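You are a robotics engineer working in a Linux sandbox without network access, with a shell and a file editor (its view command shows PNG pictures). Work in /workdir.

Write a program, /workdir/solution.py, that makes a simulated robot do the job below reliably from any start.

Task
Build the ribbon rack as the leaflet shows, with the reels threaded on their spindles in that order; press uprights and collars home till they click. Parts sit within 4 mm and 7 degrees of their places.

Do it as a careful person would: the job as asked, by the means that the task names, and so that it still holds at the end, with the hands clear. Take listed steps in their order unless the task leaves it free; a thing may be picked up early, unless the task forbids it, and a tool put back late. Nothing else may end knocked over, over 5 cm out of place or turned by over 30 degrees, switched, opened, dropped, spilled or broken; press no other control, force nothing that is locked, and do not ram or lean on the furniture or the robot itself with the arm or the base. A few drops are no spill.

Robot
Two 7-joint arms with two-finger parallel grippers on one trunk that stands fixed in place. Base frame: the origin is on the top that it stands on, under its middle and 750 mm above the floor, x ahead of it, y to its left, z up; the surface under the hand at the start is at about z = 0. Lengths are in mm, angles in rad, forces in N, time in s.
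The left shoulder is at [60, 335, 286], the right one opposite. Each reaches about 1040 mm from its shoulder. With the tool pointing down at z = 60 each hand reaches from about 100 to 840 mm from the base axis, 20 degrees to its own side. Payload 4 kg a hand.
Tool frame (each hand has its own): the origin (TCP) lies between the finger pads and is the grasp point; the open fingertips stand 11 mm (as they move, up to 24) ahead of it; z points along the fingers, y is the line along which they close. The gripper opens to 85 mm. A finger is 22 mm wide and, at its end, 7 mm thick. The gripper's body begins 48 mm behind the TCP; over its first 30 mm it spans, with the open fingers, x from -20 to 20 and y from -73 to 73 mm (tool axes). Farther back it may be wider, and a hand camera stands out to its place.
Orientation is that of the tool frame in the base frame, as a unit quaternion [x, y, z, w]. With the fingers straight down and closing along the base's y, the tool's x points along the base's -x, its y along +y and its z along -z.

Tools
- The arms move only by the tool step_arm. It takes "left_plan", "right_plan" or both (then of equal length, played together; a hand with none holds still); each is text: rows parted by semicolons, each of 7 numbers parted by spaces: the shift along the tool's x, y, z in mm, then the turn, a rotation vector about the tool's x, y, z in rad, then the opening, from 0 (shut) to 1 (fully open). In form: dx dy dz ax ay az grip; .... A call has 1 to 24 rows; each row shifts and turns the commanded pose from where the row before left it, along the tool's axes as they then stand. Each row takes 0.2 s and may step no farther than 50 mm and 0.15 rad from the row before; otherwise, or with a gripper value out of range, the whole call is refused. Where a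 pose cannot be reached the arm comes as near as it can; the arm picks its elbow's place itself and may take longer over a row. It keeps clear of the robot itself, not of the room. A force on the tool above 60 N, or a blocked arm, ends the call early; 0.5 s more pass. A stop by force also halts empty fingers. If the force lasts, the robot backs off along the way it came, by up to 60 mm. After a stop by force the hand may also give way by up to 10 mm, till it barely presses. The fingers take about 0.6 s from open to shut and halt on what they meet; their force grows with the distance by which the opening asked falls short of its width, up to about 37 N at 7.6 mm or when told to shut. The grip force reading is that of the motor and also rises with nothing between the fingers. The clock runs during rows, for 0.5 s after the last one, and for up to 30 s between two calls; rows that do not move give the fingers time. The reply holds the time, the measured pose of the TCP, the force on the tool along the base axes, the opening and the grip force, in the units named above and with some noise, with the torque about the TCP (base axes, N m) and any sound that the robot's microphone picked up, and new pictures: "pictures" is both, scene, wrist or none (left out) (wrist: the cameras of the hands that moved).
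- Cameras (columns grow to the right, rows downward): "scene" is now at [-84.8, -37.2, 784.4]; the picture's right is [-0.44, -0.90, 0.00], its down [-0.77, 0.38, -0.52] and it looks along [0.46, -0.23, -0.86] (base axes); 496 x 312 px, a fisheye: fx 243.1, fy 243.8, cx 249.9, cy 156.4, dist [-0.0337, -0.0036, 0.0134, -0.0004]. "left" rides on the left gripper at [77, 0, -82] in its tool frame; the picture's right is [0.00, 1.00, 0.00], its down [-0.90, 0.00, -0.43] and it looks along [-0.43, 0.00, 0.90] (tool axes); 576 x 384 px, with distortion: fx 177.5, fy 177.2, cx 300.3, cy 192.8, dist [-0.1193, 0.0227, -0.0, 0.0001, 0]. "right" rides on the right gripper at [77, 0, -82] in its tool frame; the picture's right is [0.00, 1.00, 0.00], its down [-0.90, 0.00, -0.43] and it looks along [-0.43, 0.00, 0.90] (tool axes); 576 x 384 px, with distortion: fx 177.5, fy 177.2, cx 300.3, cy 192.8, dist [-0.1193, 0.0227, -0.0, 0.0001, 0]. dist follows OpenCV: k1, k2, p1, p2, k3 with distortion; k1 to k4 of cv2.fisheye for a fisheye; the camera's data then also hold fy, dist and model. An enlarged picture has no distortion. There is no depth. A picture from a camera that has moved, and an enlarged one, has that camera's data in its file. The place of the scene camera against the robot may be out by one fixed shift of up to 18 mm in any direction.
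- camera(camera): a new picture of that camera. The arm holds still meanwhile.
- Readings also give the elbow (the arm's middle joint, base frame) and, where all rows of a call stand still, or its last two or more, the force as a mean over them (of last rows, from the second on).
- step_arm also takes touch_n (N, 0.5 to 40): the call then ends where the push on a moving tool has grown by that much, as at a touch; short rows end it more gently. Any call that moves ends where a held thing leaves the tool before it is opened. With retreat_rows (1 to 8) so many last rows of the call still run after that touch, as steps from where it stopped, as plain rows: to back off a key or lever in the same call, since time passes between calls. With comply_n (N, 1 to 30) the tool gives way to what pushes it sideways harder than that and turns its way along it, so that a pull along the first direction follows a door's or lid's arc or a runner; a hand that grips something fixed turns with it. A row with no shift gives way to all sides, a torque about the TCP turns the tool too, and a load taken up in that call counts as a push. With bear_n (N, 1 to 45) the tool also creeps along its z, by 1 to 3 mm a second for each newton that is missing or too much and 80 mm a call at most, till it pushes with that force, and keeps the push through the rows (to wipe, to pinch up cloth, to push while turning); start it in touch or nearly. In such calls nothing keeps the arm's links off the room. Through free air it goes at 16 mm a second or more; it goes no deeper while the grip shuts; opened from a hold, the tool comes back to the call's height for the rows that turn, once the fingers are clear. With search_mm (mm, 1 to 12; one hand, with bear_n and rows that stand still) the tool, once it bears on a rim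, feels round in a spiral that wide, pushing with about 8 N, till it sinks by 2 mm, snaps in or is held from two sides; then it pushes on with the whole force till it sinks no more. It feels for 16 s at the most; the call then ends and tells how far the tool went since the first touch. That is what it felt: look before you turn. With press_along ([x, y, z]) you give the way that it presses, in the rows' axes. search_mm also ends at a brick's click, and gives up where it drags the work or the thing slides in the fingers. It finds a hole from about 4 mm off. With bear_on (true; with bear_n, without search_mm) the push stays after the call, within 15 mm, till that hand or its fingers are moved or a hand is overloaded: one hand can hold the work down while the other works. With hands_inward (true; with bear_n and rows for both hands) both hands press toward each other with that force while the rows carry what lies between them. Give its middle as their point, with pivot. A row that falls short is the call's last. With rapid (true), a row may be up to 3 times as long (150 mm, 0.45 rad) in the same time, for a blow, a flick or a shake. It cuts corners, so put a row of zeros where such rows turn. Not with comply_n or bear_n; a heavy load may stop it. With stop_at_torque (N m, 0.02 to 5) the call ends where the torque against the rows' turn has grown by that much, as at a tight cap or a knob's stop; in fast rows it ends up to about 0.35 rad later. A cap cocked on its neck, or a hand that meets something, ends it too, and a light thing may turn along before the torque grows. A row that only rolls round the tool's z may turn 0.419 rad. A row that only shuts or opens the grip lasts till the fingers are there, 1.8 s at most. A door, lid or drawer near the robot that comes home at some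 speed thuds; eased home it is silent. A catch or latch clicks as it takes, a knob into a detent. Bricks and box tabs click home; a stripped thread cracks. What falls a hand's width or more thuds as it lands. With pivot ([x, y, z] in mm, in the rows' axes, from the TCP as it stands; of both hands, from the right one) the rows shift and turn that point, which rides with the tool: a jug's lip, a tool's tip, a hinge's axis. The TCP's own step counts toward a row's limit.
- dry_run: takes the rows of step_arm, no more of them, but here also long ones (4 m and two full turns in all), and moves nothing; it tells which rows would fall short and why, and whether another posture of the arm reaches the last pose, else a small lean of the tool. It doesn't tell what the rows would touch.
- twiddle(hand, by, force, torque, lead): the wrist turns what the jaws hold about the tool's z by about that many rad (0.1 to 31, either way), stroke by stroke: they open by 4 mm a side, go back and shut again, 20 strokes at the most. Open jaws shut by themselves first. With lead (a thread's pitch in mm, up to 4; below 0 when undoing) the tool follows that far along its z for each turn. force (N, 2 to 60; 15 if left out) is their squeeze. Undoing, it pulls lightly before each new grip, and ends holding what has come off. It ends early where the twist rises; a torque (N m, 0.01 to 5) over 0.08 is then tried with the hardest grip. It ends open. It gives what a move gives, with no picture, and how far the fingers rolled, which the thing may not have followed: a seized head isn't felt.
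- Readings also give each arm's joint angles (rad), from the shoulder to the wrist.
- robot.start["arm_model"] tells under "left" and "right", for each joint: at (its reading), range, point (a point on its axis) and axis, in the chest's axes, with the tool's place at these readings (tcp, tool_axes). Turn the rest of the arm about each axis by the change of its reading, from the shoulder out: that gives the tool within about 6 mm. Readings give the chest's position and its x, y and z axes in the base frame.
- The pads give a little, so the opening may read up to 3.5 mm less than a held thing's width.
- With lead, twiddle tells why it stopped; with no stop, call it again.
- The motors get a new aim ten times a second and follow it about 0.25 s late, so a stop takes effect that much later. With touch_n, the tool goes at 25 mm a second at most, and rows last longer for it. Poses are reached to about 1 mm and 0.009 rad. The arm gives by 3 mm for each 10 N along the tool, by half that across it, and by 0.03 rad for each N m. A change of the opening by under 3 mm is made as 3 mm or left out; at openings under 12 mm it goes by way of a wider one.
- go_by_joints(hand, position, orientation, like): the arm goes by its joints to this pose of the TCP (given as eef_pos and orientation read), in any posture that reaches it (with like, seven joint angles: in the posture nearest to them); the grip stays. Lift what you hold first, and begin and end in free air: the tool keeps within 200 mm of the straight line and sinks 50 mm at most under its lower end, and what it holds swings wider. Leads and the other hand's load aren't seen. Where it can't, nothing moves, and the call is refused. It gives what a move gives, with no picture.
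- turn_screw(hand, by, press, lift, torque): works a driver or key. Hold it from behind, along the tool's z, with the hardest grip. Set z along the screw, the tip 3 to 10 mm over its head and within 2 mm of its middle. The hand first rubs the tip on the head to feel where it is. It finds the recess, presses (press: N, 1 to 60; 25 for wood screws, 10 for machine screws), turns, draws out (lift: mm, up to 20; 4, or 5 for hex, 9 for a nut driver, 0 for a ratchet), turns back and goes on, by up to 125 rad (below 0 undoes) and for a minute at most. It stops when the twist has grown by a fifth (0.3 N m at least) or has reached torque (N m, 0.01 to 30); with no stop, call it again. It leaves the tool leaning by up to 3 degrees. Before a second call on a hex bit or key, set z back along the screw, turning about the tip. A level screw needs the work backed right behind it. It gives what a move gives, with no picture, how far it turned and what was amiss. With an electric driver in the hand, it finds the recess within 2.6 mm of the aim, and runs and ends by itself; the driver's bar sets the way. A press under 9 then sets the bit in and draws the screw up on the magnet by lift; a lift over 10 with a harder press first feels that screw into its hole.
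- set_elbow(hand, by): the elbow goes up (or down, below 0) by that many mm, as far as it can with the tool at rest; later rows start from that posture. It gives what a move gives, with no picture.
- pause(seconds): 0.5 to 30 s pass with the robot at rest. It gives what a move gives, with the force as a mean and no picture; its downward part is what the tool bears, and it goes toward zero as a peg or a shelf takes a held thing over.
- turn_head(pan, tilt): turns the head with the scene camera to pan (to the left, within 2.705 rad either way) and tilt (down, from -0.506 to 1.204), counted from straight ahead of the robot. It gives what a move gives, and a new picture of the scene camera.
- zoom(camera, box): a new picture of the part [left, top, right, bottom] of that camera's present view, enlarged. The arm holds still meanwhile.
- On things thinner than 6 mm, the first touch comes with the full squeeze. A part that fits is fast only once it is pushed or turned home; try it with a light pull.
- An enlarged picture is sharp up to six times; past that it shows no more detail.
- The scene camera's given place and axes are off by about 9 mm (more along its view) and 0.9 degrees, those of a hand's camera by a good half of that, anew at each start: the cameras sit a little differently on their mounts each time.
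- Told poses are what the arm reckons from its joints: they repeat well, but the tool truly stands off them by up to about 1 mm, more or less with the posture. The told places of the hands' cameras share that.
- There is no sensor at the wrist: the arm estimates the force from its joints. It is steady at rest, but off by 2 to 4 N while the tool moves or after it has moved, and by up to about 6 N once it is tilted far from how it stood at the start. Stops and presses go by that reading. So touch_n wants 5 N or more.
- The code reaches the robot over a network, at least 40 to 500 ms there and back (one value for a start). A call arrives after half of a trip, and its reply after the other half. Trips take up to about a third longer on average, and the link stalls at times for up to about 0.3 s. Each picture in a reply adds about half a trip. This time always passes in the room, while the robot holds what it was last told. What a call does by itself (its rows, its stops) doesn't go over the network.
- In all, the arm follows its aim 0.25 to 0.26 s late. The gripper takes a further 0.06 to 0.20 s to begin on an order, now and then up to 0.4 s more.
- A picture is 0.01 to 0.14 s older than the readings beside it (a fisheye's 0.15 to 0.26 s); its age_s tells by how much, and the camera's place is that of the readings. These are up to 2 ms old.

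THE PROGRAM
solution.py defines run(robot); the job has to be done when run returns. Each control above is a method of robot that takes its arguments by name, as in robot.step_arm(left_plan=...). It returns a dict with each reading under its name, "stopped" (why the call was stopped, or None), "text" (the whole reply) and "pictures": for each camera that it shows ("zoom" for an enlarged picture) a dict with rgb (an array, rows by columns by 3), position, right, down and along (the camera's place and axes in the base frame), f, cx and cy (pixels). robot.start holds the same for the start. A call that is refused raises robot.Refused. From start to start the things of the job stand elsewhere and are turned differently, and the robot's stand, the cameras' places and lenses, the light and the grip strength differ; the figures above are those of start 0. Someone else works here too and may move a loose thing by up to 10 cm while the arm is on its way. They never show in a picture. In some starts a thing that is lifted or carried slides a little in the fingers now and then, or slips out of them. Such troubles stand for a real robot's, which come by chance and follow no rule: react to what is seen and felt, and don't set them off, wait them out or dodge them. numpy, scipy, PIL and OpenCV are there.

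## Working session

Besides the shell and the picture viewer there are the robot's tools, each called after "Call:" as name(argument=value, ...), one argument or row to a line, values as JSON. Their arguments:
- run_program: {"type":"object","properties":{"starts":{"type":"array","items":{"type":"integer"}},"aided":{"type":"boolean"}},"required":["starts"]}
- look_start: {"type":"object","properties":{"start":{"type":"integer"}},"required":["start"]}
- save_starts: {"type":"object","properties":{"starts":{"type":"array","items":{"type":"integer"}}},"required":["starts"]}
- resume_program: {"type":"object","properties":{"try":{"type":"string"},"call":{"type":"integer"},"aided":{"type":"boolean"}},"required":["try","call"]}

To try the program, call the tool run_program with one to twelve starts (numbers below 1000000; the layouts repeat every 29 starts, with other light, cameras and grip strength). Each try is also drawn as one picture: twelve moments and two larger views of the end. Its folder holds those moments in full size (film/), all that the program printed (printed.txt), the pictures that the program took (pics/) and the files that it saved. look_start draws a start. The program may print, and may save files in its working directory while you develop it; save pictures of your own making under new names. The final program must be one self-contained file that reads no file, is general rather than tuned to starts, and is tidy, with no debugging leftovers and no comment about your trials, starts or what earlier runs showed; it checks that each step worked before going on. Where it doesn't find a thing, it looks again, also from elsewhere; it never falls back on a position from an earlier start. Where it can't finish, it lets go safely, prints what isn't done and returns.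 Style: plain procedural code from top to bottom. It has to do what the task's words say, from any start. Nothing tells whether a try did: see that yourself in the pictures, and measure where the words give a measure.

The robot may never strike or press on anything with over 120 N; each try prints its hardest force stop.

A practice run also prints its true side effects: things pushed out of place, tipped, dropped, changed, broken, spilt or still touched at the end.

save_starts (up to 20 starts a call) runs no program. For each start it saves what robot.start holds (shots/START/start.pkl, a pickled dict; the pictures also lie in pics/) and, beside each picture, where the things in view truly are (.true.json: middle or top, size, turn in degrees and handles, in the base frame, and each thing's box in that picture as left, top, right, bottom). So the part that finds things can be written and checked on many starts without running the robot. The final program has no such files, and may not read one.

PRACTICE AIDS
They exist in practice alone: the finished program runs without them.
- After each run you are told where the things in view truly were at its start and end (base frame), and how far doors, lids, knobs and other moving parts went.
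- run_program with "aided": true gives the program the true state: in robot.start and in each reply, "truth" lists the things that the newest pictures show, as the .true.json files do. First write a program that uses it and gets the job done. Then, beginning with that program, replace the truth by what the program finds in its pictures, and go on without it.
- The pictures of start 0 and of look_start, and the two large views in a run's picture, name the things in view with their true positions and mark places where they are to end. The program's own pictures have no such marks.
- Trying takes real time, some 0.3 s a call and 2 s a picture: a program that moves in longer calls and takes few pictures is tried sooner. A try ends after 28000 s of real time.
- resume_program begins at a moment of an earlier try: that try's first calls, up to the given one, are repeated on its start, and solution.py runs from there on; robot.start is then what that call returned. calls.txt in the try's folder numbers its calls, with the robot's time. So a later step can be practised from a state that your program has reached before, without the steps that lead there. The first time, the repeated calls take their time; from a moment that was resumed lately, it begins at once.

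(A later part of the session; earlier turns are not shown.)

```bash
cd /workdir/src; cat c_vision.py d_look.py
```

```text
# ---------------------------------------------------------------- pictures and model fitting

def camera_of(picture):
    axes = Rotation.from_matrix(np.array([picture['right'], picture['down'], picture['along']]).T).as_matrix()
    return pose(picture['position'], axes)


def eye_pose(view):
    return view['told'] @ HANDS[view['hand']]['correction']


def pixels(view, points):
    local = placed(inverse(eye_pose(view)), points)
    return local[..., :2] / np.maximum(local[..., 2:], 1) * view['f'] + view['centre']


def snap(hand, points, margin=12.0):
    """An enlarged picture of these points from where the hand stands."""
    state = HANDS[hand]
    lens = state['lens']
    local = placed(inverse(tool_pose(hand) @ state['mount'] @ state['correction']), np.reshape(points, (-1, 3)))
    depth = np.maximum(local[:, 2:], 20)
    rays = np.clip(np.vstack([(local[:, :2] - margin) / depth, (local[:, :2] + margin) / depth]), (-1.7, -1.2), (1.7, 1.2))
    low, high = rays.min(0), rays.max(0)
    corners = np.array([low, high, (low[0], high[1]), (high[0], low[1])])
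    r2 = (corners ** 2).sum(1, keepdims=True)
    spots = corners * (1 + lens['dist'][0] * r2 + lens['dist'][1] * r2 ** 2) * lens['f'] + (lens['cx'], lens['cy'])
    size = np.array(lens['rgb'].shape[1::-1])
    first = np.clip(spots.min(0), 0, size - 40)
    last = np.clip(spots.max(0), first + 40, size)
    picture = STATE['robot'].zoom(camera=hand, box=[int(v) for v in (*first, *np.ceil(last))])['pictures']['zoom']
    return view_of(hand, picture, tool_pose(hand), float(reading(hand, 'gripper_width')))


def view_of(hand, picture, tool, opening):
    rgb = np.asarray(picture['rgb'], np.float32)
    return {'hand': hand, 'rgb': cv2.GaussianBlur(rgb, (0, 0), 0.8), 'told': camera_of(picture), 'f': picture['f'],
            'centre': np.array([picture['cx'], picture['cy']]), 'tool': tool, 'opening': round(float(opening))}


def outline_of(part):
    """Corners of the box round a part."""
    return placed(part['pose'], block(*np.c_[part['shape']['low'], part['shape']['high']].ravel()))


def sample(image, spots):
    flat = spots.reshape(-1, 2).astype(np.float32)
    rows = -(-len(flat) // 1024)
    grid = np.resize(flat, (rows, 1024, 2))
    values = cv2.remap(image, grid, None, cv2.INTER_LINEAR, borderMode=cv2.BORDER_REPLICATE)
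    return values.reshape(rows * 1024, -1)[:len(flat)].reshape(*spots.shape[:-1], -1)


def in_sight(view, points, but=None):
    """Which points lie in the picture and are hidden neither by the hand nor by a known part."""
    eye, spots = eye_pose(view)[:3, 3], pixels(view, points)
    seen = ((spots > 4) & (spots < np.array(view['rgb'].shape[1::-1]) - 5)).all(1)
    blockers = [(fingers_shape(view['opening']), view['tool'], 1.5)]
    blockers += [(part['shape'], part['pose'], -0.3) for part in PARTS.values() if part is not but]
    for shape, frame, grow in blockers:
        if seen.any():
            seen[seen] = ~hidden_by(shape, frame, points[seen], eye, grow)
    return seen


@lru_cache(maxsize=None)
def fingers_shape(opening):
    return make_shape(hand_shape(opening)['pieces'][:8], spacing=0)


def edges_from(eye, shape, frame):
    """Edge samples of the shape, in its own axes, that face the eye."""
    local = placed(inverse(frame), eye)
    edges = [shape['edges']]
    for radius, z0, z1 in shape['rods']:
        if np.hypot(*local[:2]) > 1.5 * radius:
            half = np.arccos(radius / np.hypot(*local[:2]))
            for bearing in np.arctan2(local[1], local[0]) + np.array([-half, half]):
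                x, y = radius * np.cos(bearing), radius * np.sin(bearing)
                edges.append(line((x, y, z0), (x, y, z1), 3.0))
    edges = np.vstack(edges)
    across = np.linalg.norm(np.cross(unit(local - edges[:, :3]), edges[:, 3:]), axis=1) > 0.25
    return edges[across & ~hidden_by(shape, frame, placed(frame, edges[:, :3]), eye, -0.7)]


def edges_in(view, part, frame):
    """Edge samples of the part, in its own axes, that the view would show with the part at this pose."""
    edges = edges_from(eye_pose(view)[:3, 3], part['shape'], frame)
    return edges[in_sight(view, placed(frame, edges[:, :3]), part)]


def edge_offsets(view, points, directions, reach):
    """For each edge sample: its pixel, its normal, how far along that the picture has an edge, and how clear that is."""
    spots = pixels(view, points)
    along = unit(pixels(view, points + 0.1 * directions) - spots)
    normal = along[:, ::-1] * (-1, 1)
    steps = np.arange(-reach - 1.5, reach + 1.6, 0.5)
    probes = (spots[:, None, None] + steps[:, None, None] * normal[:, None, None]
              + np.arange(-2, 3)[:, None] * along[:, None, None])
    profile = sample(view['rgb'], probes).mean(2)
    slope = np.linalg.norm(profile[:, 2:] - profile[:, :-2], axis=2) * 11 / np.sqrt(profile.mean((1, 2))[:, None] + 8)
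    before, here, after, steps = slope[:, :-2], slope[:, 1:-1], slope[:, 2:], steps[2:-2]
    merit = np.where((here >= before) & (here > after), np.sqrt(here) * np.exp(-(steps / reach) ** 2), 0)
    best = np.arange(len(points)), merit.argmax(1)
    offset = steps[best[1]] + 0.25 * (before[best] - after[best]) / (before[best] - 2 * here[best] + after[best] - 1e-9)
    clear = np.where(merit[best] > 0, np.clip((here[best] - 2) / 8, 0, 1), 0)
    return spots, normal, np.where(clear > 0, offset, 0), clear


def edge_terms(view, part, frame, edges, reach):
    """For each edge sample: its offset (px), weight, slope against a small move of the part, and clearness."""
    eye = eye_pose(view)
    points = placed(frame, edges[:, :3])
    local = placed(inverse(eye), points)
    reach = float(np.clip(reach * view['f'] / np.median(local[:, 2]), 2.0, 24.0))
    _, normal, offset, clear = edge_offsets(view, points, edges[:, 3:] @ frame[:3, :3].T, reach)
    slope = view['f'] / local[:, 2:] * np.c_[normal, -(normal * local[:, :2]).sum(1) / local[:, 2]] @ eye[:3, :3].T
    weight = clear / (1 + (offset / (0.35 * reach)) ** 2) ** 2
    return offset, weight, np.c_[slope, np.cross(points - frame[:3, 3], slope)], clear


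def nudged(frame, move):
    return pose(frame[:3, 3] + move[:3], turn(move[3:]) @ frame[:3, :3])


def move_between(start, end):
    return np.r_[end[:3, 3] - start[:3, 3], turn_of(end[:3, :3] @ start[:3, :3].T)]


def freedom(shift, degrees, axes=np.eye(3), pivot=(0, 0, 0)):
    """How firmly a fit holds to its first guess: the spread along and about these axes, at a pivot off the origin."""
    spread = np.r_[np.broadcast_to(shift, 3), np.radians(np.broadcast_to(degrees, 3))]
    lever = np.eye(6)
    lever[:3, 3:] = np.cross(np.eye(3), pivot).T
    scaled = np.kron(np.eye(2), axes.T) @ lever / spread[:, None]
    return scaled.T @ scaled


def fit(part, views, firm, reach=4.0, guess=None):
    """Fits the part's edges to the views. Returns its pose and the share of its edges that the pictures bear out."""
    guess = part['pose'] if guess is None else guess
    frame, shown = guess, []
    for i, now in enumerate(np.r_[np.geomspace(reach, 0.6, 7), 0.6]):
        if i % 3 == 0:
            shown = [(view, edges_in(view, part, frame)) for view in views]
            shown = [(view, edges) for view, edges in shown if len(edges) > 7]
        normal = firm.copy()
        pull = -firm @ move_between(guess, frame)
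        agreed = []
        for view, edges in shown:
            offset, weight, slope, clear = edge_terms(view, part, frame, edges, now)
            weight = weight * 0.5 * min(1.0, 0.8 / now)
            normal += slope.T @ (slope * weight[:, None])
            pull += slope.T @ (offset * weight)
            agreed.append(np.minimum(1, 2 * clear) * (np.abs(offset) < np.maximum(1.2, 0.5 * np.linalg.norm(slope[:, :3], axis=1))))
        if not agreed:
            return guess, 0.0
        frame = nudged(frame, np.linalg.solve(normal, pull))
    return frame, float(np.concatenate(agreed).mean())


def edge_field(image, blur):
    """For each pixel the doubled direction of its colour edge, up to 1 long, smeared over blur pixels."""
    soft = np.sqrt(image + 8) * 22
    dx, dy = cv2.Sobel(soft, cv2.CV_32F, 1, 0) / 8, cv2.Sobel(soft, cv2.CV_32F, 0, 1) / 8
    xx, yy, xy = (dx * dx).sum(2), (dy * dy).sum(2), (dx * dy).sum(2)
    field = np.dstack([xx - yy, 2 * xy]) / (xx + yy + 40)[..., None]
    return cv2.GaussianBlur(field, (0, 0), blur)


def across_doubled(along):
    """What the edge field holds on edges that run along these directions."""
    return np.stack([along[..., 1] ** 2 - along[..., 0] ** 2, -2 * along[..., 0] * along[..., 1]], -1)


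def best_guesses(part, views, guesses, blur=1.5, count=3, apart=4.0):
    """Of many poses close to the part's, the few whose edges agree best with the views."""
    guesses = np.array(guesses)
    score = np.zeros(len(guesses))
    for view in views:
        edges = edges_in(view, part, part['pose'])
        if len(edges) < 8:
            continue
        edges = edges[::-(-len(edges) // 150)]
        scale = view['f'] / np.linalg.norm(placed(part['pose'], edges[:, :3].mean(0)) - eye_pose(view)[:3, 3])
        field = edge_field(view['rgb'], max(1.0, blur * scale))
        points = edges[:, :3] @ guesses[:, :3, :3].transpose(0, 2, 1) + guesses[:, None, :3, 3]
        spots = pixels(view, points)
        along = unit(pixels(view, points + 0.1 * edges[:, 3:] @ guesses[:, :3, :3].transpose(0, 2, 1)) - spots)
        score += (sample(field, spots) * across_doubled(along)).sum(2).mean(1)
    marks = part['shape']['low'], part['shape']['high']
    chosen = []
    for i in np.argsort(-score)[:400]:
        if all(np.abs(placed(guesses[i], marks) - placed(other, marks)).max() > apart for other in chosen):
            chosen.append(guesses[i])
            if len(chosen) == count:
                break
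    return chosen


def best_fit(part, views, firm, guesses, reach=3.0):
    return max((fit(part, views, firm, reach, guess) for guess in guesses), key=lambda found: found[1])


def near(frame, reach=8.0, step=2.0, yaws=(0,), heights=(0,)):
    """The pose, shifted and turned about the vertical in small steps."""
    steps = np.arange(-reach, reach + 0.1, step)
    turned = [nudged(frame, np.radians([0, 0, 0, 0, 0, yaw])) for yaw in yaws]
    return [shifted(each, (x, y, z)) for each in turned for x in steps for y in steps for z in heights]


def fit_camera(hand, part, views):
    """Fits the camera's true place on the hand, and the pose of a part on the table. Returns whether the views agree."""
    guess, sightings = part['pose'], []
    for view in views:
        guesses = best_guesses(part, [view], near(guess, 18, 2, (-1.5, 0, 1.5), (-12, -8, -4, 0, 4, 8, 12)), count=6, apart=3)
        frame, share = best_fit(part, [view], freedom(20, 3), guesses)
        if share > 0.8:
            sightings.append((view['told'], inverse(eye_pose(view)) @ frame))
    if len(sightings) < 4:
        return False

    def misfit(move):
        frame, correction = nudged(guess, move[:6]), nudged(np.eye(4), move[6:])
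        errors = [move_between(frame, told @ correction @ seen) / np.repeat((0.4, 0.005), 3) for told, seen in sightings]
        return np.concatenate(errors + [move / (30, 30, 0.1, 1e-4, 1e-4, 1, 4, 4, 4, 0.006, 0.006, 0.006)])

    best = least_squares(misfit, np.zeros(12), loss='soft_l1', x_scale='jac')
    part['pose'], HANDS[hand]['correction'] = nudged(guess, best.x[:6]), nudged(np.eye(4), best.x[6:])
    return np.sqrt(np.mean(best.fun ** 2)) < 2
# ---------------------------------------------------------------- looking

def lookout(point, distance, yaw, slant=0.0, pitch=0.0):
    """The tool's pose at which the camera sees the point at this distance, slant degrees towards the fingers."""
    frame, slant = downward(yaw, pitch), np.radians(slant)
    return shifted(frame, point - placed(frame, (77 - distance * np.sin(slant), 0, distance * np.cos(slant) - 82)))


def snap_part(hand, part, margin=14.0):
    """An enlarged picture of as much of the part as the hand's camera can see from where it stands."""
    state = HANDS[hand]
    wide = dict(view_of(hand, state['lens'], tool_pose(hand), reading(hand, 'gripper_width')), told=tool_pose(hand) @ state['mount'])
    edges = edges_in(wide, part, part['pose'])
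    return snap(hand, placed(part['pose'], edges[:, :3]) if len(edges) > 20 else outline_of(part), margin)


def calibrate(hand):
    """Looks at the base from all round to learn how the camera truly sits on the hand."""
    base, side = PARTS['base'], 1 if hand == 'left' else -1
    middle, views = placed(base['pose'], (0, 0, BASE_TOP)), []
    for yaw, distance, slant in ((0, 330, 8), (0, 215, 8), (90, 235, 8), (180, 215, 8), (180, 330, 8), (250, 280, 8),
                                 (135, 290, 0), (45, 290, 0), (90, 350, 0), (215, 350, 0)):
        goal = lookout(middle, distance, side * yaw, slant)
        if clearance([goal], 85) > 18 and travel(hand, goal):
            views.append(snap(hand, outline_of(base), 14))
            if len(views) >= 6 and fit_camera(hand, base, views):
                return
    if not fit_camera(hand, base, views):
        raise Trouble(f'the {hand} camera does not see the base well')


def refit(part, views, reach=8.0):
    """Fits a resting part anew, close to where it is thought to be. Returns its pose and the share borne out."""
    kind, frame = part['kind'], part['pose']
    guesses = near(frame, reach, yaws=(-2, 0, 2))
    if kind in ('base', 'rack', 'tray', 'mat', 'leaflet'):
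        firm = freedom((20, 20, 0.5), (0.15, 0.15, 10))
    elif kind == 'upright':
        firm = freedom((10, 10, 1), (0.01, 0.01, 5))
    elif part['on'] is PARTS['tray']:
        firm, leans = freedom((0.2, 0.2, 0.01), 2), np.linspace(-0.05, 0.05, 11)
        guesses = [pointed(frame, (x, y, 1)) for x in leans for y in leans]
    else:
        firm = freedom((10, 10, 1), (2, 2, 5))
    frame, share = best_fit(part, views, firm, [frame] + best_guesses(part, views, guesses))
    if part['shape']['rods'] and kind != 'collar' and abs(frame[2, 2]) < 0.7:
        frame, share = best_fit(part, views, firm, [frame @ pose((0, 0, z)) for z in (0, -9, -6, -3, 3, 6, 9)], 2.0)
    return frame, share


def check_part(part, views):
    """Whether the views show the part about where it is thought to be; if so, its pose is put right."""
    frame, share = refit(part, views)
    if share > GOOD_FIT:
        move_part(part, frame)
    return share > GOOD_FIT


def check_held(hand):
    """Measures how the part lies in the fingers, in which it may have slid or swung. Returns whether that worked."""
    part, tool = HANDS[hand]['held'], tool_pose(hand)
    view = snap_part(hand, part, 10)
    pad = tool @ pose((0, 0, fingertip(grip_width(part)) - 10))
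    slips = [pad @ pose((x, 0, z)) @ spun(Y, angle) @ inverse(pad) @ part['pose']
             for x in range(-10, 11, 2) for z in range(-6, 17, 2) for angle in range(-24, 25, 3)]
    square = 0.01 if part['kind'] == 'upright' else 0.6
    firm = freedom((4, 0.7, 4), (square, 5, square), tool[:3, :3], pad[:3, 3] - part['pose'][:3, 3])
    frame, share = best_fit(part, [view], firm, [part['pose']] + best_guesses(part, [view], slips, blur=1.0, apart=3), 2.0)
    if share > GOOD_FIT - 0.1:
        part['pose'], part['in_hand'] = frame, inverse(tool) @ frame
    return share > GOOD_FIT - 0.1
```

```bash
cd /workdir/src; cat da_survey.py e_handle.py
```

```text
# ---------------------------------------------------------------- finding things

def on_plane(view, spots, height):
    """Where the rays through these pixels meet the level plane at this height."""
    eye = eye_pose(view)
    rays = np.c_[(np.reshape(spots, (-1, 2)) - view['centre']) / view['f'], np.ones(np.size(spots) // 2)] @ eye[:3, :3].T
    return eye[:3, 3] + rays * (height - eye[2, 3]) / np.minimum(rays[:, 2:], -0.2)


def matches(view, shape, turns, height, scale, count, apart):
    """The best matches of the shape's outline from above, turned in each of these ways, at this height in the view."""
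    rows, columns = view['rgb'].shape[:2]
    corners = on_plane(view, [(0, 0), (columns, 0), (0, rows), (columns, rows)], height)[:, :2]
    low, high = np.maximum(corners.min(0), WORK_AREA[0]), np.minimum(corners.max(0), WORK_AREA[1])
    grid = np.stack(np.meshgrid(np.arange(low[0], high[0], scale), np.arange(low[1], high[1], scale), height), -1)[:, :, 0]
    few = grid[::4, ::4]
    seen = in_sight(view, few.reshape(-1, 3)).reshape(few.shape[:2]).astype(np.float32)
    field = edge_field(sample(view['rgb'], pixels(view, grid)), 1.0) * cv2.resize(seen, grid.shape[1::-1])[..., None]
    best, best_turn = np.full(grid.shape[:2], -1.0, np.float32), np.zeros(grid.shape[:2], int)
    for i, frame in enumerate(turns):
        edges = edges_from(1e4 * Z, shape, frame)
        spots = np.round(placed(frame, edges[:, :3])[:, :2] / scale).astype(int)
        along = unit(edges[:, 3:] @ frame[:2, :3].T)
        half = np.abs(spots).max(0)
        kernel = np.zeros((*(2 * half[::-1] + 1), 2), np.float32)
        np.add.at(kernel, tuple((spots + half).T[::-1]), across_doubled(along) / len(edges))
        score = sum(cv2.filter2D(field[..., k], -1, kernel[..., k], borderType=cv2.BORDER_CONSTANT) for k in (0, 1))
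        best_turn[score > best] = i
        best = np.maximum(best, score)
    size = 2 * int(apart / scale) + 1
    peaks = np.argwhere(best >= cv2.dilate(best, np.ones((size, size))))
    peaks = peaks[np.argsort(-best[tuple(peaks.T)])[:count]]
    return [(float(best[r, c]), shifted(turns[best_turn[r, c]], grid[r, c] * (1, 1, 0))) for r, c in peaks]


def colour_at(view, points):
    """The middle colour of those points that the view shows; None where it shows too few."""
    seen = in_sight(view, points)
    return np.median(sample(view['rgb'], pixels(view, points[seen])), axis=0) if seen.mean() > 0.3 else None


def find_flat(kind, views, height, yaws, spins=(0,)):
    """Adds the best match for a large flat thing that lies apart from the known ones. Returns the view that shows it."""
    found = [(0.55, None, None)]
    for view in views:
        for _, frame in matches(view, shape_of(kind), [spun(Z, yaw) for yaw in yaws], height, 3.0, 4, 30):
            for spin in spins if all(gap(frame, part['pose'])[0] > 150 for part in PARTS.values()) else ():
                part = new_part(kind, kind, frame @ spun(Z, spin))
                part['pose'], share = fit(part, [view], freedom((20, 20, 8), (1, 1, 5)), 6.0)
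                seen = len(edges_in(view, part, part['pose'])) / len(part['shape']['edges'])
                found.append((share * seen ** 0.3, view, part['pose']))
    _, view, frame = max(found, key=lambda each: each[0])
    if view is not None:
        if kind == 'base':
            strips = [placed(frame, line((-70, y, BASE_TOP + 1), (70, y, BASE_TOP + 1))[:, :3]) for y in (-82, 82)]
            front, back = (np.median(sample(view['rgb'], pixels(view, strip)), axis=0) for strip in strips)
            frame = frame if front[1] / front[0] > back[1] / back[0] else frame @ spun(Z, 180)
        add_part(kind, kind, pose(frame[:3, 3] * (1, 1, 0)) @ spun(Z, yaw_of(frame)))
    return view


def bench_axes():
    """Midway between tray and mat, with x from the tray to the mat."""
    tray, mat = PARTS['tray']['pose'][:3, 3], PARTS['mat']['pose'][:3, 3]
    return pose((tray + mat) / 2 * (1, 1, 0)) @ spun(Z, np.degrees(np.arctan2(mat[1] - tray[1], mat[0] - tray[0])))


def find_leaflet(views):
    """The leaflet's easel, where there is one, stands between the work and the robot."""
    bench, found = bench_axes(), []
    part = new_part('leaflet', 'leaflet', bench @ pose((0, 220, 0)))
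    guesses = [bench @ pose((x, y, 0)) @ spun(Z, yaw)
               for x in range(-150, 151, 6) for y in range(160, 300, 4) for yaw in range(-12, 13, 2)]
    for view in views:
        found.append(best_fit(part, [view], freedom((20, 20, 5), (1, 1, 3)), best_guesses(part, [view], guesses, 4.0, 5, 12), 8.0))
    frame, share = max(found, key=lambda each: each[1])
    if share > 0.45:
        add_part('leaflet', 'leaflet', frame)


def look_down(spot, tiles):
    """Pictures of tiles of the table (x, y and half sizes, in the spot's axes), taken from high above the spot."""
    goal = lookout(spot[:3, 3], (HIGH + 82) / np.cos(np.radians(9)), yaw_of(spot) - 90, 9)
    for hand in sorted(HANDS, key=lambda hand: abs(np.hypot(*(goal[:2, 3] - STATE['shoulders'][hand][:2])) - 450)):
        park(other_hand(hand))
        if HANDS[hand]['grip'] < 1:
            set_opening(hand, 85)
        if travel(hand, goal):
            return [snap(hand, placed(spot, block(x - w, x + w, y - h, y + h, 10, 10)), 0) for x, y, w, h in tiles]
    return []


def find_bench():
    """Finds base, tray, mat and leaflet, from more and more places. Returns the pictures."""
    views = []
    for spots in (((480, -230), (450, 130)), ((560, -80), (330, 60)), ((330, -300), (500, 330))):
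        for x, y in spots:
            views += look_down(pose((x, y, 0)) @ spun(Z, 90), [(0, 0, 400, 265)])
        for kind, height, most, spins in (('base', BASE_TOP, 180, (0, 180)), ('tray', MAT_TOP, 180, (0, 180)), ('mat', MAT_TOP, 90, (0,))):
            if kind not in PARTS and find_flat(kind, views, height, range(0, most, 2), spins) is None:
                break
        else:
            find_leaflet(views)
            return views
    raise Trouble('base, tray and mat were not all found')


def look_round(again):
    """Pictures of the whole bench; each time again they are taken from other places."""
    x, y = ((0, 0), (70, 40), (-70, -40), (-20, 90))[again % 4]
    places = sorted((-360, -160, 110, 300), reverse=bool(gap(HANDS['left']['aim'], bench_axes())[0] < gap(HANDS['right']['aim'], bench_axes())[0]))
    return [view for along in places
            for view in look_down(bench_axes() @ pose((along + x, y, 0)), [(0, side * 110, 215, 143) for side in (-1, 1)])]
# ---------------------------------------------------------------- choosing grips

def round_grip(part, height, pitch, beyond):
    """Fingers across a round part at this height, pitched off its axis, with the tips so far beyond that axis."""
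    return pose((0, 0, height)) @ downward(0, pitch) @ pose((0, 0, beyond - fingertip(grip_width(part))))


def grips_of(part):
    """Ways to hold the part: cost, and the tool's pose in the part's axes."""
    kind = part['kind']
    if kind == 'upright':
        return [(cost, pose((0, 18, 66)) @ downward(yaw)) for cost, yaw in ((0, 90), (6, -90))]
    if kind == 'collar':
        return [(0, round_grip(part, 0, 0, 3.5))]
    if kind == 'spindle':
        return [(cost + extra + more, round_grip(part, height, pitch, beyond)) for more, beyond in ((0, 8), (2, 5), (6, 2))
                for cost, height in ((0, 50), (1, 75), (4, 105)) for extra, pitch in ((0, -55), (2, 55), (3, -72), (4, 72))]
    if kind == 'bar':
        return [(cost + extra, round_grip(part, height, pitch, beyond))
                for cost, height, beyond in ((0, 0, 6), (3, 0, 3), (4, -25, 5), (4, 25, 5))
                for extra, pitch in ((0, 90), (0, -90), (1, 60), (1, -60), (1, 120), (1, -120))]
    if kind in ROLLS:
        return [(cost + extra, round_grip(part, height, pitch, beyond)) for cost, beyond in ((0, 10), (3, 7))
                for extra, height, pitch in ((0, 72, 72), (1, 73, 60), (2, 72, 85), (3, 82, 52), (5, 96, 45))]
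    half = reel_width(kind) / 2
    return [(0, round_grip(part, 0, 27, (half - 6.5) / 0.89)), (12, round_grip(part, 0, 0, half - 1.5))]


def spins_of(part, step):
    return [pose()] if part['kind'] == 'upright' else [spun(Z, angle) for angle in range(0, 360, step)]


def awkwardness(hand, tool):
    """A cost for stretching far and for leaning the tool; infinite where the pose is out of the question."""
    stretch = np.linalg.norm(placed(tool, (0, 0, -309)) - STATE['shoulders'][hand])
    lean = angle_between(tool[:3, 2], -Z)
    return np.inf if stretch > 726 or lean > 88 else (max(0, stretch - 660) / 20) ** 2 + lean / 20


def tightness(room):
    return np.inf if room < 1 else max(0, 7 - room) ** 2


def backed(tool, by):
    return tool @ pose((0, 0, -by))


def ways_to_take(hand, part, grip):
    """Tool poses with this grip on the part, each with its cost."""
    ways, width = [], grip_width(part)
    for spin in spins_of(part, 15):
        tool = part['pose'] @ spin @ grip
        cost = awkwardness(hand, tool) + gap(HANDS[hand]['aim'], tool)[1] / 90
        if cost < np.inf:
            cost += tightness(min(clearance([tool, shifted(tool, 20 * Z)], width, None, [part['name']], 7),
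                                  clearance([backed(tool, d) for d in (0, 12, 35, 70)], width + SPARE_OPENING, None, [part['name']], 7)))
        if cost < np.inf:
            ways.append((cost, tool))
    return sorted(ways, key=lambda way: way[0])


def way_in(tool, place, step=3.0):
    """The tool's path from the entry above a place down to this pose, at which the part sits in it."""
    stops = [shifted(tool, place['on']['pose'][:3, :3] @ offset) for offset in place['way']] + [tool]
    return stops[:1] + [frame for a, b in zip(stops, stops[1:]) for frame in between(a, b, step)]


def way_out(tool, place):
    return [backed(tool, d) for d in range(10, 70, 10)] if place['seat'][2, 2] < 0.5 else way_in(tool, place, 12)[-2::-1]


def ways_to_put(hand, part, in_hand, place):
    """Tool poses that put the part in its place, with any spin about its axis, each with its cost."""
    ways, width = [], grip_width(part)
    for spin in spins_of(part, 15 if place['seat'][2, 2] > 0.5 else 5):
        tool = place['on']['pose'] @ place['seat'] @ spin @ inverse(in_hand)
        cost = awkwardness(hand, tool) + awkwardness(hand, shifted(tool, place['way'][0][2] * Z)) / 4
        if cost < np.inf:
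            room = clearance([tool] + way_out(tool, place)[::2], width + RELEASE_OPENING, None, [part['name']], 7)
            cost += tightness(room if room < 1 else clearance(way_in(tool, place, 12), width, None, [part['name']], room))
        if cost < np.inf:
            ways.append((cost, tool))
    return sorted(ways, key=lambda way: way[0])


def lookout_for(tool, place):
    """Beside the entry, so that the held part does not hide its place from the camera."""
    return shifted(way_in(tool, place, 1e3)[0], -place['aside'] * unit(tool[:3, 0] * (1, 1, 0)))


def can_carry(hand, joints, start, tool, place, opening, load):
    found = route(hand, joints, start, lookout_for(tool, place), opening, load)
    return found is not None and follow(hand, found[1], way_in(tool, place, 30)) is not None


def choose_grip(part, place, hands):
    """The hand and its pose on the part that get the part to its place with the most room and ease."""
    width, arrivals = grip_width(part), {}
    queue = [(8 * rank + cost + 3, hand, grip, None, None) for rank, hand in enumerate(hands) for cost, grip in grips_of(part)]
    for _ in range(500):
        if not queue:
            break
        queue.sort(key=lambda option: -option[0])
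        cost, hand, grip, take, put = queue.pop()
        if take is None:
            takes = ways_to_take(hand, part, grip)[:8]
            puts = ways_to_put(hand, part, inverse(grip), place)[:6] if takes else []
            queue += [(cost - 3 + a + b + gap(take, put)[1] / 90, hand, grip, take, put) for a, take in takes for b, put in puts]
            continue
        lifted, key = shifted(take, LIFT * Z), (hand, take.tobytes())
        if key not in arrivals:
            found = route(hand, reading(hand, 'joint angles'), HANDS[hand]['aim'], backed(take, 70), width + SPARE_OPENING, None)
            arrivals[key] = found and follow(hand, found[1], between(backed(take, 70), take) + between(take, lifted))
        if arrivals[key] is not None:
            part['hand'] = hand
            fits = can_carry(hand, arrivals[key], lifted, put, place, width, (part['shape'], inverse(grip)))
            del part['hand']
            if fits:
                return hand, inverse(part['pose']) @ take
    raise Trouble(f"there is no way to get the {part['name']} to its place")
```

```bash
cd /workdir/src; cat f_steps.py g_main.py z_dev.py; cd ..; cat dev.py mk.py off.py sim.py ed.py lg.sh sh.py t8.py; ls
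```

```text
# ---------------------------------------------------------------- taking and putting

def place_on(on, seat, way, entered, aside=0, click=False):
    """A seat in another part, the way to it, and from how far above the seat on a part counts as being in."""
    return {'on': on, 'seat': seat, 'way': way, 'entered': entered, 'aside': aside, 'click': click}


def pick_up(part, place, hands):
    """Takes the part so that it can go to its place. Returns the hand."""
    hand, grip = choose_grip(part, place, hands)
    width = grip_width(part)
    park(other_hand(hand))
    set_opening(hand, width + SPARE_OPENING)
    if not travel(hand, backed(part['pose'] @ grip, 70)):
        raise Trouble(f"there is no way to the {part['name']}")
    if not check_part(part, [snap_part(hand, part)]):
        raise Trouble(f"the {part['name']} is not where it was")
    tool = part['pose'] @ grip
    go_straight(hand, backed(tool, 35))
    if feel_to(hand, tool) > 2.5:
        go_straight(hand, backed(tool, 70))
        raise Trouble(f"something is in the way of the {part['name']}")
    set_opening(hand, 0)
    if not grips(hand, part):
        set_opening(hand, width + SPARE_OPENING)
        go_straight(hand, backed(tool, 70))
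        raise Trouble(f"the fingers missed the {part['name']}")
    HANDS[hand]['held'] = part
    part.update(hand=hand, in_hand=inverse(grip), on=None, taken_from=(part['pose'], part['on']))
    go_straight(hand, shifted(tool, LIFT * Z), 6)
    return hand


def let_go(hand, on):
    part = HANDS[hand]['held']
    set_opening(hand, grip_width(part) + RELEASE_OPENING)
    HANDS[hand]['held'] = None
    del part['hand']
    part['on'] = on


def line_up(hand, place):
    """Carries the held part to the entry of its place and measures both. Returns the tool's pose with the part home."""
    part, width = HANDS[hand]['held'], grip_width(HANDS[hand]['held'])
    for _ in range(3):
        ways = ways_to_put(hand, part, part['in_hand'], place)
        for _, tool in sorted(ways, key=lambda way: way[0] + gap(HANDS[hand]['aim'], way[1])[1] / 90):
            if can_carry(hand, reading(hand, 'joint angles'), HANDS[hand]['aim'], tool, place, width, load_of(hand)):
                break
        else:
            raise Trouble(f"there is no way to carry the {part['name']}")
        seat = inverse(place['on']['pose']) @ tool @ part['in_hand']
        travel(hand, lookout_for(tool, place))
        if not check_held(hand):
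            raise Trouble(f"the {part['name']} lies badly in the fingers")
        if not check_part(place['on'], [snap_part(hand, place['on'])]):
            raise Trouble(f"the {place['on']['name']} is not where it was")
        measured = place['on']['pose'] @ seat @ inverse(part['in_hand'])
        if gap(measured, tool)[0] < 6 and gap(measured, tool)[1] < 4:
            break
    return measured


def lower_into(hand, tool, place):
    """Lowers the held part into its place, and feels for the hole if it meets the rim. Returns whether it is in."""
    state, path = HANDS[hand], way_in(tool, place)

    def short():
        return reading(hand, 'eef_pos')[2] - tool[2, 3]

    go_exactly(hand, path[0])
    play(hand, path[1:], touch_n=6)
    if short() > place['entered']:
        play(hand, [frame for frame in path if frame[2, 3] < state['aim'][2, 3]], touch_n=11)
    if short() > place['entered']:
        play(hand, [state['aim']] * 3, bear_n=9, search_mm=4, press_along=(-state['aim'][2, :3]).tolist())
        state['aim'] = shifted(tool_pose(hand), -max(0, reading(hand, 'wrist_force')[2]) / 2 * Z)
        feel_to(hand, shifted(state['aim'], -short() * Z))
    if short() > place['entered']:
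        play(hand, [frame for frame in path[::-1] if frame[2, 3] > tool[2, 3] + short() + 2] or path[:1])
        return False
    return True


def press(hand, most):
    """Pushes down harder and harder, till it clicks or up to this force."""
    start, clicks = tool_pose(hand), STATE['clicks']
    aim = HANDS[hand]['aim']
    for _ in range(14):
        aim = shifted(aim, -np.clip((most + 2 - reading(hand, 'wrist_force')[2]) / 2, 1, 4) * Z)
        if play(hand, between(HANDS[hand]['aim'], aim, 2.5) + [aim]) or STATE['clicks'] > clicks:
            break
        if reading(hand, 'wrist_force')[2] > most or reading(hand, 'eef_pos')[2] < start[2, 3] - 10:
            break
    go_straight(hand, shifted(HANDS[hand]['aim'], (reading(hand, 'eef_pos')[2] - HANDS[hand]['aim'][2, 3]) * Z), 6)


def press_from_above(hand, part):
    """Presses a part home with the fingertips on top of it."""
    if part['kind'] == 'upright':
        opening, spot = 0, pose((0, LOWER_NOTCH[0] - 1, 58))
    else:
        opening, spot = 12, pose((0, 0, 5))
    tool = pointed(pose(placed(part['pose'] @ spot, (0, 0, fingertip(opening))), HANDS[hand]['aim'][:3, :3]), -Z)
    rise(hand, 30)
    set_opening(hand, opening)
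    if travel(hand, shifted(tool, 25 * Z)):
        if feel_to(hand, shifted(tool, -3 * Z)) < 14:
            press(hand, 52)
        go_straight(hand, shifted(tool, 30 * Z))


def put(part, place, hands):
    """Takes the part to its place, and makes sure by the click or by a look that it sits there."""
    hand = pick_up(part, place, hands)
    clicks = STATE['clicks']
    if not any(lower_into(hand, line_up(hand, place), place) for _ in range(3)):
        raise Trouble(f"the {part['name']} does not go in")
    if part['kind'] == 'upright' and STATE['clicks'] == clicks:
        press(hand, 22)
    let_go(hand, place['on'])
    part['pose'] = place['on']['pose'] @ place['seat']
    play(hand, way_out(HANDS[hand]['aim'], place))
    if place['click']:
        for _ in range(2):
            if STATE['clicks'] == clicks:
                press_from_above(hand, part)
        if STATE['clicks'] == clicks:
            raise Trouble(f"the {part['name']} did not click")
    elif not (check_part(part, [snap_part(hand, part)]) and sits_in(part, place)):
        raise Trouble(f"the {part['name']} does not sit right")


def sits_in(part, place):
    seat = place['on']['pose'] @ place['seat']
    return gap(part['pose'], seat)[0] < 4 and angle_between(part['pose'][:3, 2], seat[:3, 2]) < 6


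def put_back(hand):
    """Sets the held part down where it was taken from, or else right below, and draws the hand away."""
    part = HANDS[hand]['held']
    frame, on = part['taken_from']
    tool = frame @ inverse(part['in_hand'])
    if travel(hand, shifted(tool, LIFT * Z)):
        lower_into(hand, tool, place_on(PARTS['tray'], frame, [(0, 0, LIFT)], LIFT if on is None else 6))
    feel_to(hand, shifted(HANDS[hand]['aim'], -placed(part['pose'], part['shape']['skin'])[:, 2].min() * Z))
    let_go(hand, on if gap(part['pose'], frame)[0] < 6 else None)
    play(hand, between(HANDS[hand]['aim'], backed(HANDS[hand]['aim'], 70)))
# ---------------------------------------------------------------- the job

def begin(robot):
    start = robot.start
    STATE.update(robot=robot, reply=start, chest=np.array(start['chest position']), clicks=0,
                 arms={hand: {key: np.array(value) for key, value in model.items()} for hand, model in start['arm_model'].items()})
    STATE['shoulders'] = {hand: STATE['chest'] + model['point'][1] for hand, model in STATE['arms'].items()}
    for hand in ('left', 'right'):
        lens = start['pictures'][hand]
        HANDS[hand] = {'aim': tool_pose(hand), 'axes': tool_pose(hand)[:3, :3], 'grip': 1.0, 'held': None, 'lens': lens,
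                       'correction': np.eye(4), 'mount': inverse(tool_pose(hand)) @ camera_of(lens)}


def get_bearings():
    """Finds the large things, and learns from the base how the cameras sit on the hands."""
    for hand in HANDS:
        rise(hand, HIGH - HANDS[hand]['aim'][2, 3])
        park(hand)
    views = find_bench()
    tray = PARTS['tray']
    for i in (0, 1):
        add_part(f'upright {i + 1}', 'upright', tray['pose'] @ pose((*HOLDER_SLOTS[i], HOLDER_TOP)), tray)
        add_part(f'spindle {i + 1}', 'spindle', tray['pose'] @ stand_seats()[i], tray)
    for hand in ('left', 'right'):
        park(other_hand(hand))
        calibrate(hand)
    for name in ('tray', 'mat', 'leaflet'):
        if name in PARTS:
            move_part(PARTS[name], refit(PARTS[name], views, 16)[0])


def join(name, members):
    """From now on these parts count as one, which lies as the first of them does."""
    first = PARTS[members[0]]
    for member in members:
        del PARTS[member]
    add_part(name, name, first['pose'], first['on'])


def set_upright(number):
    seat = upright_seats()[2 - number]
    put(PARTS[f'upright {number}'], place_on(PARTS['base'], seat, [(0, 0, 22)], 9, click=True), ('right', 'left'))


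# ================================================================ development only
import pickle, time, traceback, os
np.set_printoptions(precision=1, suppress=True, linewidth=200)
LOG = []; SHEET = []; CASES = []; CALLS = [0]
def log(*a): LOG.append(f"[{CALLS[0]} t{STATE['reply']['t']}] " + ' '.join(str(x) for x in a))
class Counting:
    def __init__(s, r): s.r = r; s.start = r.start; s.Refused = r.Refused
    def __getattr__(s, n):
        def f(**k):
            CALLS[0] += 1; r = getattr(s.r, n)(**k)
            if 'left_eef_pos' in r:
                h = k.get('hand') or ('left' if 'left_plan' in k else 'right')
                snd = [l for l in r['text'].split('\n') if not l.startswith(('t:', 'left', 'right', 'chest', 'head'))]
                opts = {a: b for a, b in k.items() if 'plan' not in a and a != 'hand'} if n == 'step_arm' else ''
                LOG.append(f"  {CALLS[0]} {n} {h} {k.get(h+'_plan','').count(';')+1}r {opts or ''} t{r['t']} p{r[h+'_eef_pos']} e{np.array(r[h+'_eef_pos'])-HANDS[h]['aim'][:3,3]} F{r[h+'_wrist_force']} w{r[h+'_gripper_width']} q{np.array(r[h+'_joint angles'])} {' '.join(snd)[:200]}")
            return r
        return f
def draw(view, part, frame, text):
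    im = np.ascontiguousarray(np.clip(view['rgb'], 0, 255).astype(np.uint8))
    for u, v in pixels(view, placed(frame, edges_in(view, part, frame)[:, :3])): cv2.circle(im, (int(u * 16), int(v * 16)), 14, (0, 255, 0), -1, cv2.LINE_AA, 4)
    cv2.putText(im, text, (3, 15), 0, 0.5, (0, 255, 255), 1)
    return im
def state_now():
    return {'PARTS': {n: {k: (v['name'] if k == 'on' and v else v) for k, v in p.items() if k not in ('shape', 'taken_from')} for n, p in PARTS.items()},
            'HANDS': {h: {k: (v['name'] if k == 'held' and v else v) for k, v in s.items() if k != 'lens'} for h, s in HANDS.items()},
            'arms': STATE['arms'], 'shoulders': STATE['shoulders'], 'chest': STATE['chest'], 'calls': CALLS[0],
            'reply': {k: v for k, v in STATE['reply'].items() if k not in ('pictures', 'truth', 'arm_model')}}
PICS = []
def keep_case(tag, name=None, views=()):
    ids = []
    for v in views:
        if 'id' not in v:
            v['id'] = len(PICS); PICS.append(dict(v, rgb=cv2.imencode('.png', np.clip(v['rgb'] + .5, 0, 255).astype(np.uint8))[1]))
        ids.append(v['id'])
    CASES.append(dict(state_now(), tag=tag, name=name, views=ids)); return len(CASES) - 1
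def note(n, tag, part, before, frame, share, views):
    m = move_between(before, frame)
    text = f"{len(SHEET)} k{n} c{CALLS[0]} {tag} {part['name']} {share:.2f} d{m[:3]} r{np.degrees(m[3:])}"
    log('fit', text, 'at', frame[:3, 3])
    view = max(views, key=lambda v: len(edges_in(v, part, frame)))
    SHEET.append(cv2.imencode('.jpg', draw(view, part, frame, text)[..., ::-1], [1, 88])[1])
_refit, _check_held, _best_fit, _look_round, _find_bench, _choose_grip, _fit_camera = refit, check_held, best_fit, look_round, find_bench, choose_grip, fit_camera
LAST = {}
def best_fit(part, views, *a, **k):
    LAST['fit'] = r = _best_fit(part, views, *a, **k); LAST['views'] = views; return r
def refit(part, views, *a):
    n = keep_case('refit', part['name'], views); r = _refit(part, views, *a); note(n, 'rest', part, part['pose'], *r, views); return r
def check_held(hand):
    part = HANDS[hand]['held']; before = part['pose']; state = state_now(); r = _check_held(hand)
    n = keep_case('held', part['name'], LAST['views']); CASES[n].update(state); note(n, 'held', part, before, *LAST['fit'], LAST['views']); return r
def look_round(*a):
    r = _look_round(*a); log('look_round case', keep_case('round', None, r), len(r)); return r
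def find_bench():
    r = _find_bench(); log('bench case', keep_case('bench', None, r), {n: (p['pose'][:2, 3], round(yaw_of(p['pose']))) for n, p in PARTS.items()}); return r
def fit_camera(hand, part, views):
    n = keep_case('camera', hand, views); r = _fit_camera(hand, part, views); m = move_between(np.eye(4), HANDS[hand]['correction']); log('camera', n, hand, r, m[:3], np.degrees(m[3:]) * 10); return r
def choose_grip(part, place, hands):
    n = keep_case('grip', part['name']); CASES[n]['place'] = dict(place, on=place['on']['name']); t = time.process_time()
    h, g = _choose_grip(part, place, hands); log('grip case', n, part['name'], h, 'pitch', round(angle_between(g[:3, 2], -Z)), 'z', round(g[2, 3]), 'cpu', round(time.process_time() - t, 1)); return h, g
_init = Trouble.__init__
def _logged(s, *a): log('TROUBLE', *a); _init(s, *a)
Trouble.__init__ = _logged
_run = globals().get('run')
def run(robot):
    robot = Counting(robot); t0 = time.time()
    try: dev(robot)
    except Exception:
        print(traceback.format_exc()[-600:]); print('\n'.join(l[:200] for l in LOG[-2:]))
    finally:
        print('cpu', round(time.process_time()))
        open('log.txt', 'w').write('\n'.join(LOG)); pickle.dump(SHEET, open('sheet.pkl', 'wb')); pickle.dump((CASES, PICS), open('cases.pkl', 'wb'))
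def dev(robot):
    begin(robot); get_bearings()
    try:
        set_upright(1); set_upright(2)
        join('rack', ['base','upright 1','upright 2'])
    except Trouble as e:
        print(e)
        for h in HANDS:
            if HANDS[h]['held'] is not None: put_back(h)
    look_round(0)
import sys,glob
# mk.py devfile | final
fs=sorted(glob.glob('src/[a-z]*_*.py'))
if sys.argv[1]=='final': s='\n\n'.join(open(f).read() for f in fs[:-1])
else: s='\n\n'.join(open(f).read() for f in fs)+'\n'+open(sys.argv[1]).read()
open('solution.py','w').write(s); compile(s,'s','exec'); print(len(s.splitlines()),'lines',[f[4:] for f in fs])
"""offline helpers: loads the src pieces"""
import glob,pickle,json,time,sys
for f in sorted(glob.glob('/workdir/src/[a-y]*_*.py')): exec(compile(open(f).read(),f,'exec'))
np.set_printoptions(precision=2,suppress=True,linewidth=160)
def draw(view,parts,sc=1):
    im=np.ascontiguousarray(np.clip(view['rgb'],0,255).astype(np.uint8))
    im=cv2.resize(im,None,fx=sc,fy=sc,interpolation=cv2.INTER_CUBIC)
    for p in parts:
        e=edges_in(view,p,p['pose'])
        for u,v in pixels(view,placed(p['pose'],e[:,:3])):
            cv2.circle(im,(int(((u+.5)*sc-.5)*16),int(((v+.5)*sc-.5)*16)),16,(0,255,0),-1,cv2.LINE_AA,4)
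    return im
def sheet(ims,cols,out='/tmp/m.png',sc=1):
    h=max(i.shape[0] for i in ims);w=max(i.shape[1] for i in ims)
    ims=[np.pad(i,((0,h-i.shape[0]),(0,w-i.shape[1]),(0,0))) for i in ims]
    while len(ims)%cols: ims.append(ims[0]*0)
    M=np.vstack([np.hstack(ims[i:i+cols]) for i in range(0,len(ims),cols)])
    if sc!=1: M=cv2.resize(M,None,fx=sc,fy=sc,interpolation=cv2.INTER_AREA if sc<1 else cv2.INTER_CUBIC)
    cv2.imwrite(out,M[...,::-1])
"""offline planning check with true poses"""
import os
exec(open('/workdir/off.py').read())
def truth(s):
    th={}
    for c in ('scene','left','right'):
        for t in json.load(open(f'/workdir/shots/{s}/pics/000_{c}.true.json'))['things']: th[(t['name'],tuple(t['centre']))]=t
    return list(th.values())
def setup(s):
    st=pickle.load(open(f'/workdir/shots/{s}/start.pkl','rb'))
    PARTS.clear();STATE.update(reply=dict(st),chest=np.array(st['chest position']),clicks=0,
      arms={h:{k:np.array(v) for k,v in m.items()} for h,m in st['arm_model'].items()})
    STATE['shoulders']={h:STATE['chest']+m['point'][1] for h,m in STATE['arms'].items()}
    for h in ('left','right'): HANDS[h]={'aim':tool_pose(h),'grip':1,'held':None,'correction':np.eye(4)}
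    return st
if __name__=='__main__':
  for s in map(int,sys.argv[1:]):
    setup(s);T=truth(s);get=lambda n:[t for t in T if n in t['name']]
    b=get('base')[0];base=add_part('base','rack',pose((*b['centre'][:2],0))@spun(Z,b['yaw']))
    u=get('upright');R=spun(Z,u[0]['yaw']);c=np.mean([t['centre'] for t in u],0)
    tray=add_part('tray','tray',pose((*c[:2],0))@R@pose((65,-57,0)))
    if s!=6: add_part('leaflet','leaflet',tray['pose']@pose((290,215,0)))
    def go(part,place,hands):
        t=time.time()
        try:
            h,g,put=choose_grip(part,place,hands);take=part['pose']@g
            print(s,part['name'],h,'pitch',round(angle_between(g[:3,2],-Z)*np.sign(g[2,0])),'take',take[:3,2],'put',put[:3,2],'room',round(clearance(way_in(put,place),grip_width(part),None,[part['name']]),1),'stretch',round(np.linalg.norm(placed(put,(0,0,-309))-STATE['shoulders'][h])),round(time.time()-t,1))
        except Trouble as e: print(s,e,round(time.time()-t,1))
    for first,second in ((35,35),(95,35))[:int(os.environ.get('N',1))]:
        add_part('s2','spindle',tray['pose']@pose((second,60,9)))
        sp=add_part('s','spindle',tray['pose']@pose((first,60,9)))
        del PARTS['s']
        up=add_part('upper roll','upper roll',sp['pose'])
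        pl=dict(on=base,seat=notch_seat(UPPER_NOTCH,74.6),way=[(0,0,40)],aside=0);up['pose']=base['pose']@pl['seat'];del PARTS['s2']
        lo=add_part('lower roll','lower roll',tray['pose']@pose((second,60,9)))
        pl=dict(on=base,seat=notch_seat(LOWER_NOTCH,74.6),way=[(0,-14,55),(0,0,6)],aside=0);go(lo,pl,('right','left'));lo['pose']=base['pose']@pl['seat']
def sub(f,a,b,n=1):
    f='/workdir/src/'+f if '/' not in f else f
    s=open(f).read(); assert s.count(a)==n,(f,a,s.count(a)); open(f,'w').write(s.replace(a,b))
#!/bin/bash
# lg.sh run from to
cut -c1-330 runs/$1/log.txt | sed -e 's/ q\[[^]]*\]//' -e 's/the force on the tool changed by as much as was asked.*/TOUCH/' -e "s/, 'press_along.*}/}/" -e 's/step_arm //' -e 's/stopped in row/st/' -e 's/(\(left\|right\) hand)//' | awk -v a=$2 -v b=$3 '{n=$1; gsub(/\[/,"",n); if(n+0>=a && n+0<=b) print}'
import sys,pickle,cv2,numpy as np,glob
# sh.py run cols scale idx
S=pickle.load(open(glob.glob(f'runs/{sys.argv[1]}*')[0]+'/sheet.pkl','rb'));cols=int(sys.argv[2]);sc=float(sys.argv[3])
idx=eval(sys.argv[4]) if len(sys.argv)>4 else range(len(S))
ims=[cv2.resize(cv2.imdecode(S[i],1),(int(576*sc),int(384*sc)),interpolation=cv2.INTER_AREA if sc<1 else cv2.INTER_CUBIC) for i in idx if i<len(S)]
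while len(ims)%cols: ims.append(ims[0]*0)
cv2.imwrite('/tmp/m.png',np.vstack([np.hstack(ims[i:i+cols]) for i in range(0,len(ims),cols)]));print(len(S))
exec(open('/workdir/sim.py').read().split("if __name__")[0])
def wide(st,h):
    p=st['pictures'][h];K=np.array([[p['f'],0,p['cx']],[0,p['fy'],p['cy']],[0,0,1]]);K2=np.array([[200,0,400],[0,200,280],[0,0,1.]])
    m=cv2.initUndistortRectifyMap(K,np.array(p['dist']),None,K2,(800,420),cv2.CV_32FC1)
    q=dict(p,rgb=cv2.remap(p['rgb'],*m,cv2.INTER_CUBIC,borderMode=cv2.BORDER_REPLICATE),f=200,cx=400,cy=280)
    return view_of(h,q,tool_pose(h),85)
if __name__=='__main__':
  ims=[]
  for s in map(int,sys.argv[1:]):
    st=setup(s);T=truth(s);get=lambda n:[t for t in T if n in t['name']]
    V=[wide(st,h) for h in ('left','right')]
    b=get('base')[0];u=get('upright');R=spun(Z,u[0]['yaw']);c=np.mean([t['centre'] for t in u],0);tr=pose((*c[:2],0))@R@pose((65,-57,0))
    t=time.time();out=[]
    for kind,h,yaws,spins,tp in (('base',24,range(0,180,3),(0,180),pose((*b['centre'][:2],0))@spun(Z,b['yaw'])),('tray',8,range(0,180,2),(0,180),tr),('mat',8,range(0,90,2),(0,),None)):
        r=find_flat(kind,V,h,yaws,spins)
        out.append((kind,None) if r is None else (kind,r['hand'][0],np.round(gap(tp,PARTS[kind]['pose'])).tolist() if tp is not None else (PARTS[kind]['pose'][:2,3].round().tolist(),round(yaw_of(PARTS[kind]['pose'])))))
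    if 'mat' not in PARTS: add_part('mat','mat',PARTS['tray']['pose']@pose((520,0,0)))
    find_leaflet(V); ims+=[draw(v,[PARTS['leaflet']])[:300] for v in V if s in (0,3,6,11,12,13,15,18)]
    print(s,[o for o in out if o[1] is None])
  sheet(ims,2,sc=0.6)
dev.py
dev0.py
ed.py
ex.py
kin.py
lg.sh
lib0.py
m1.py
m2.py
meas.py
meas2.py
mk.py
mont.py
off.py
pics
runs
sh.py
shots
showshots.py
sim.py
solution.py
src
start0
t1.py
t2.py
t3.py
t4.py
t5.py
t6.py
t7.py
t8.py
tab.py
```

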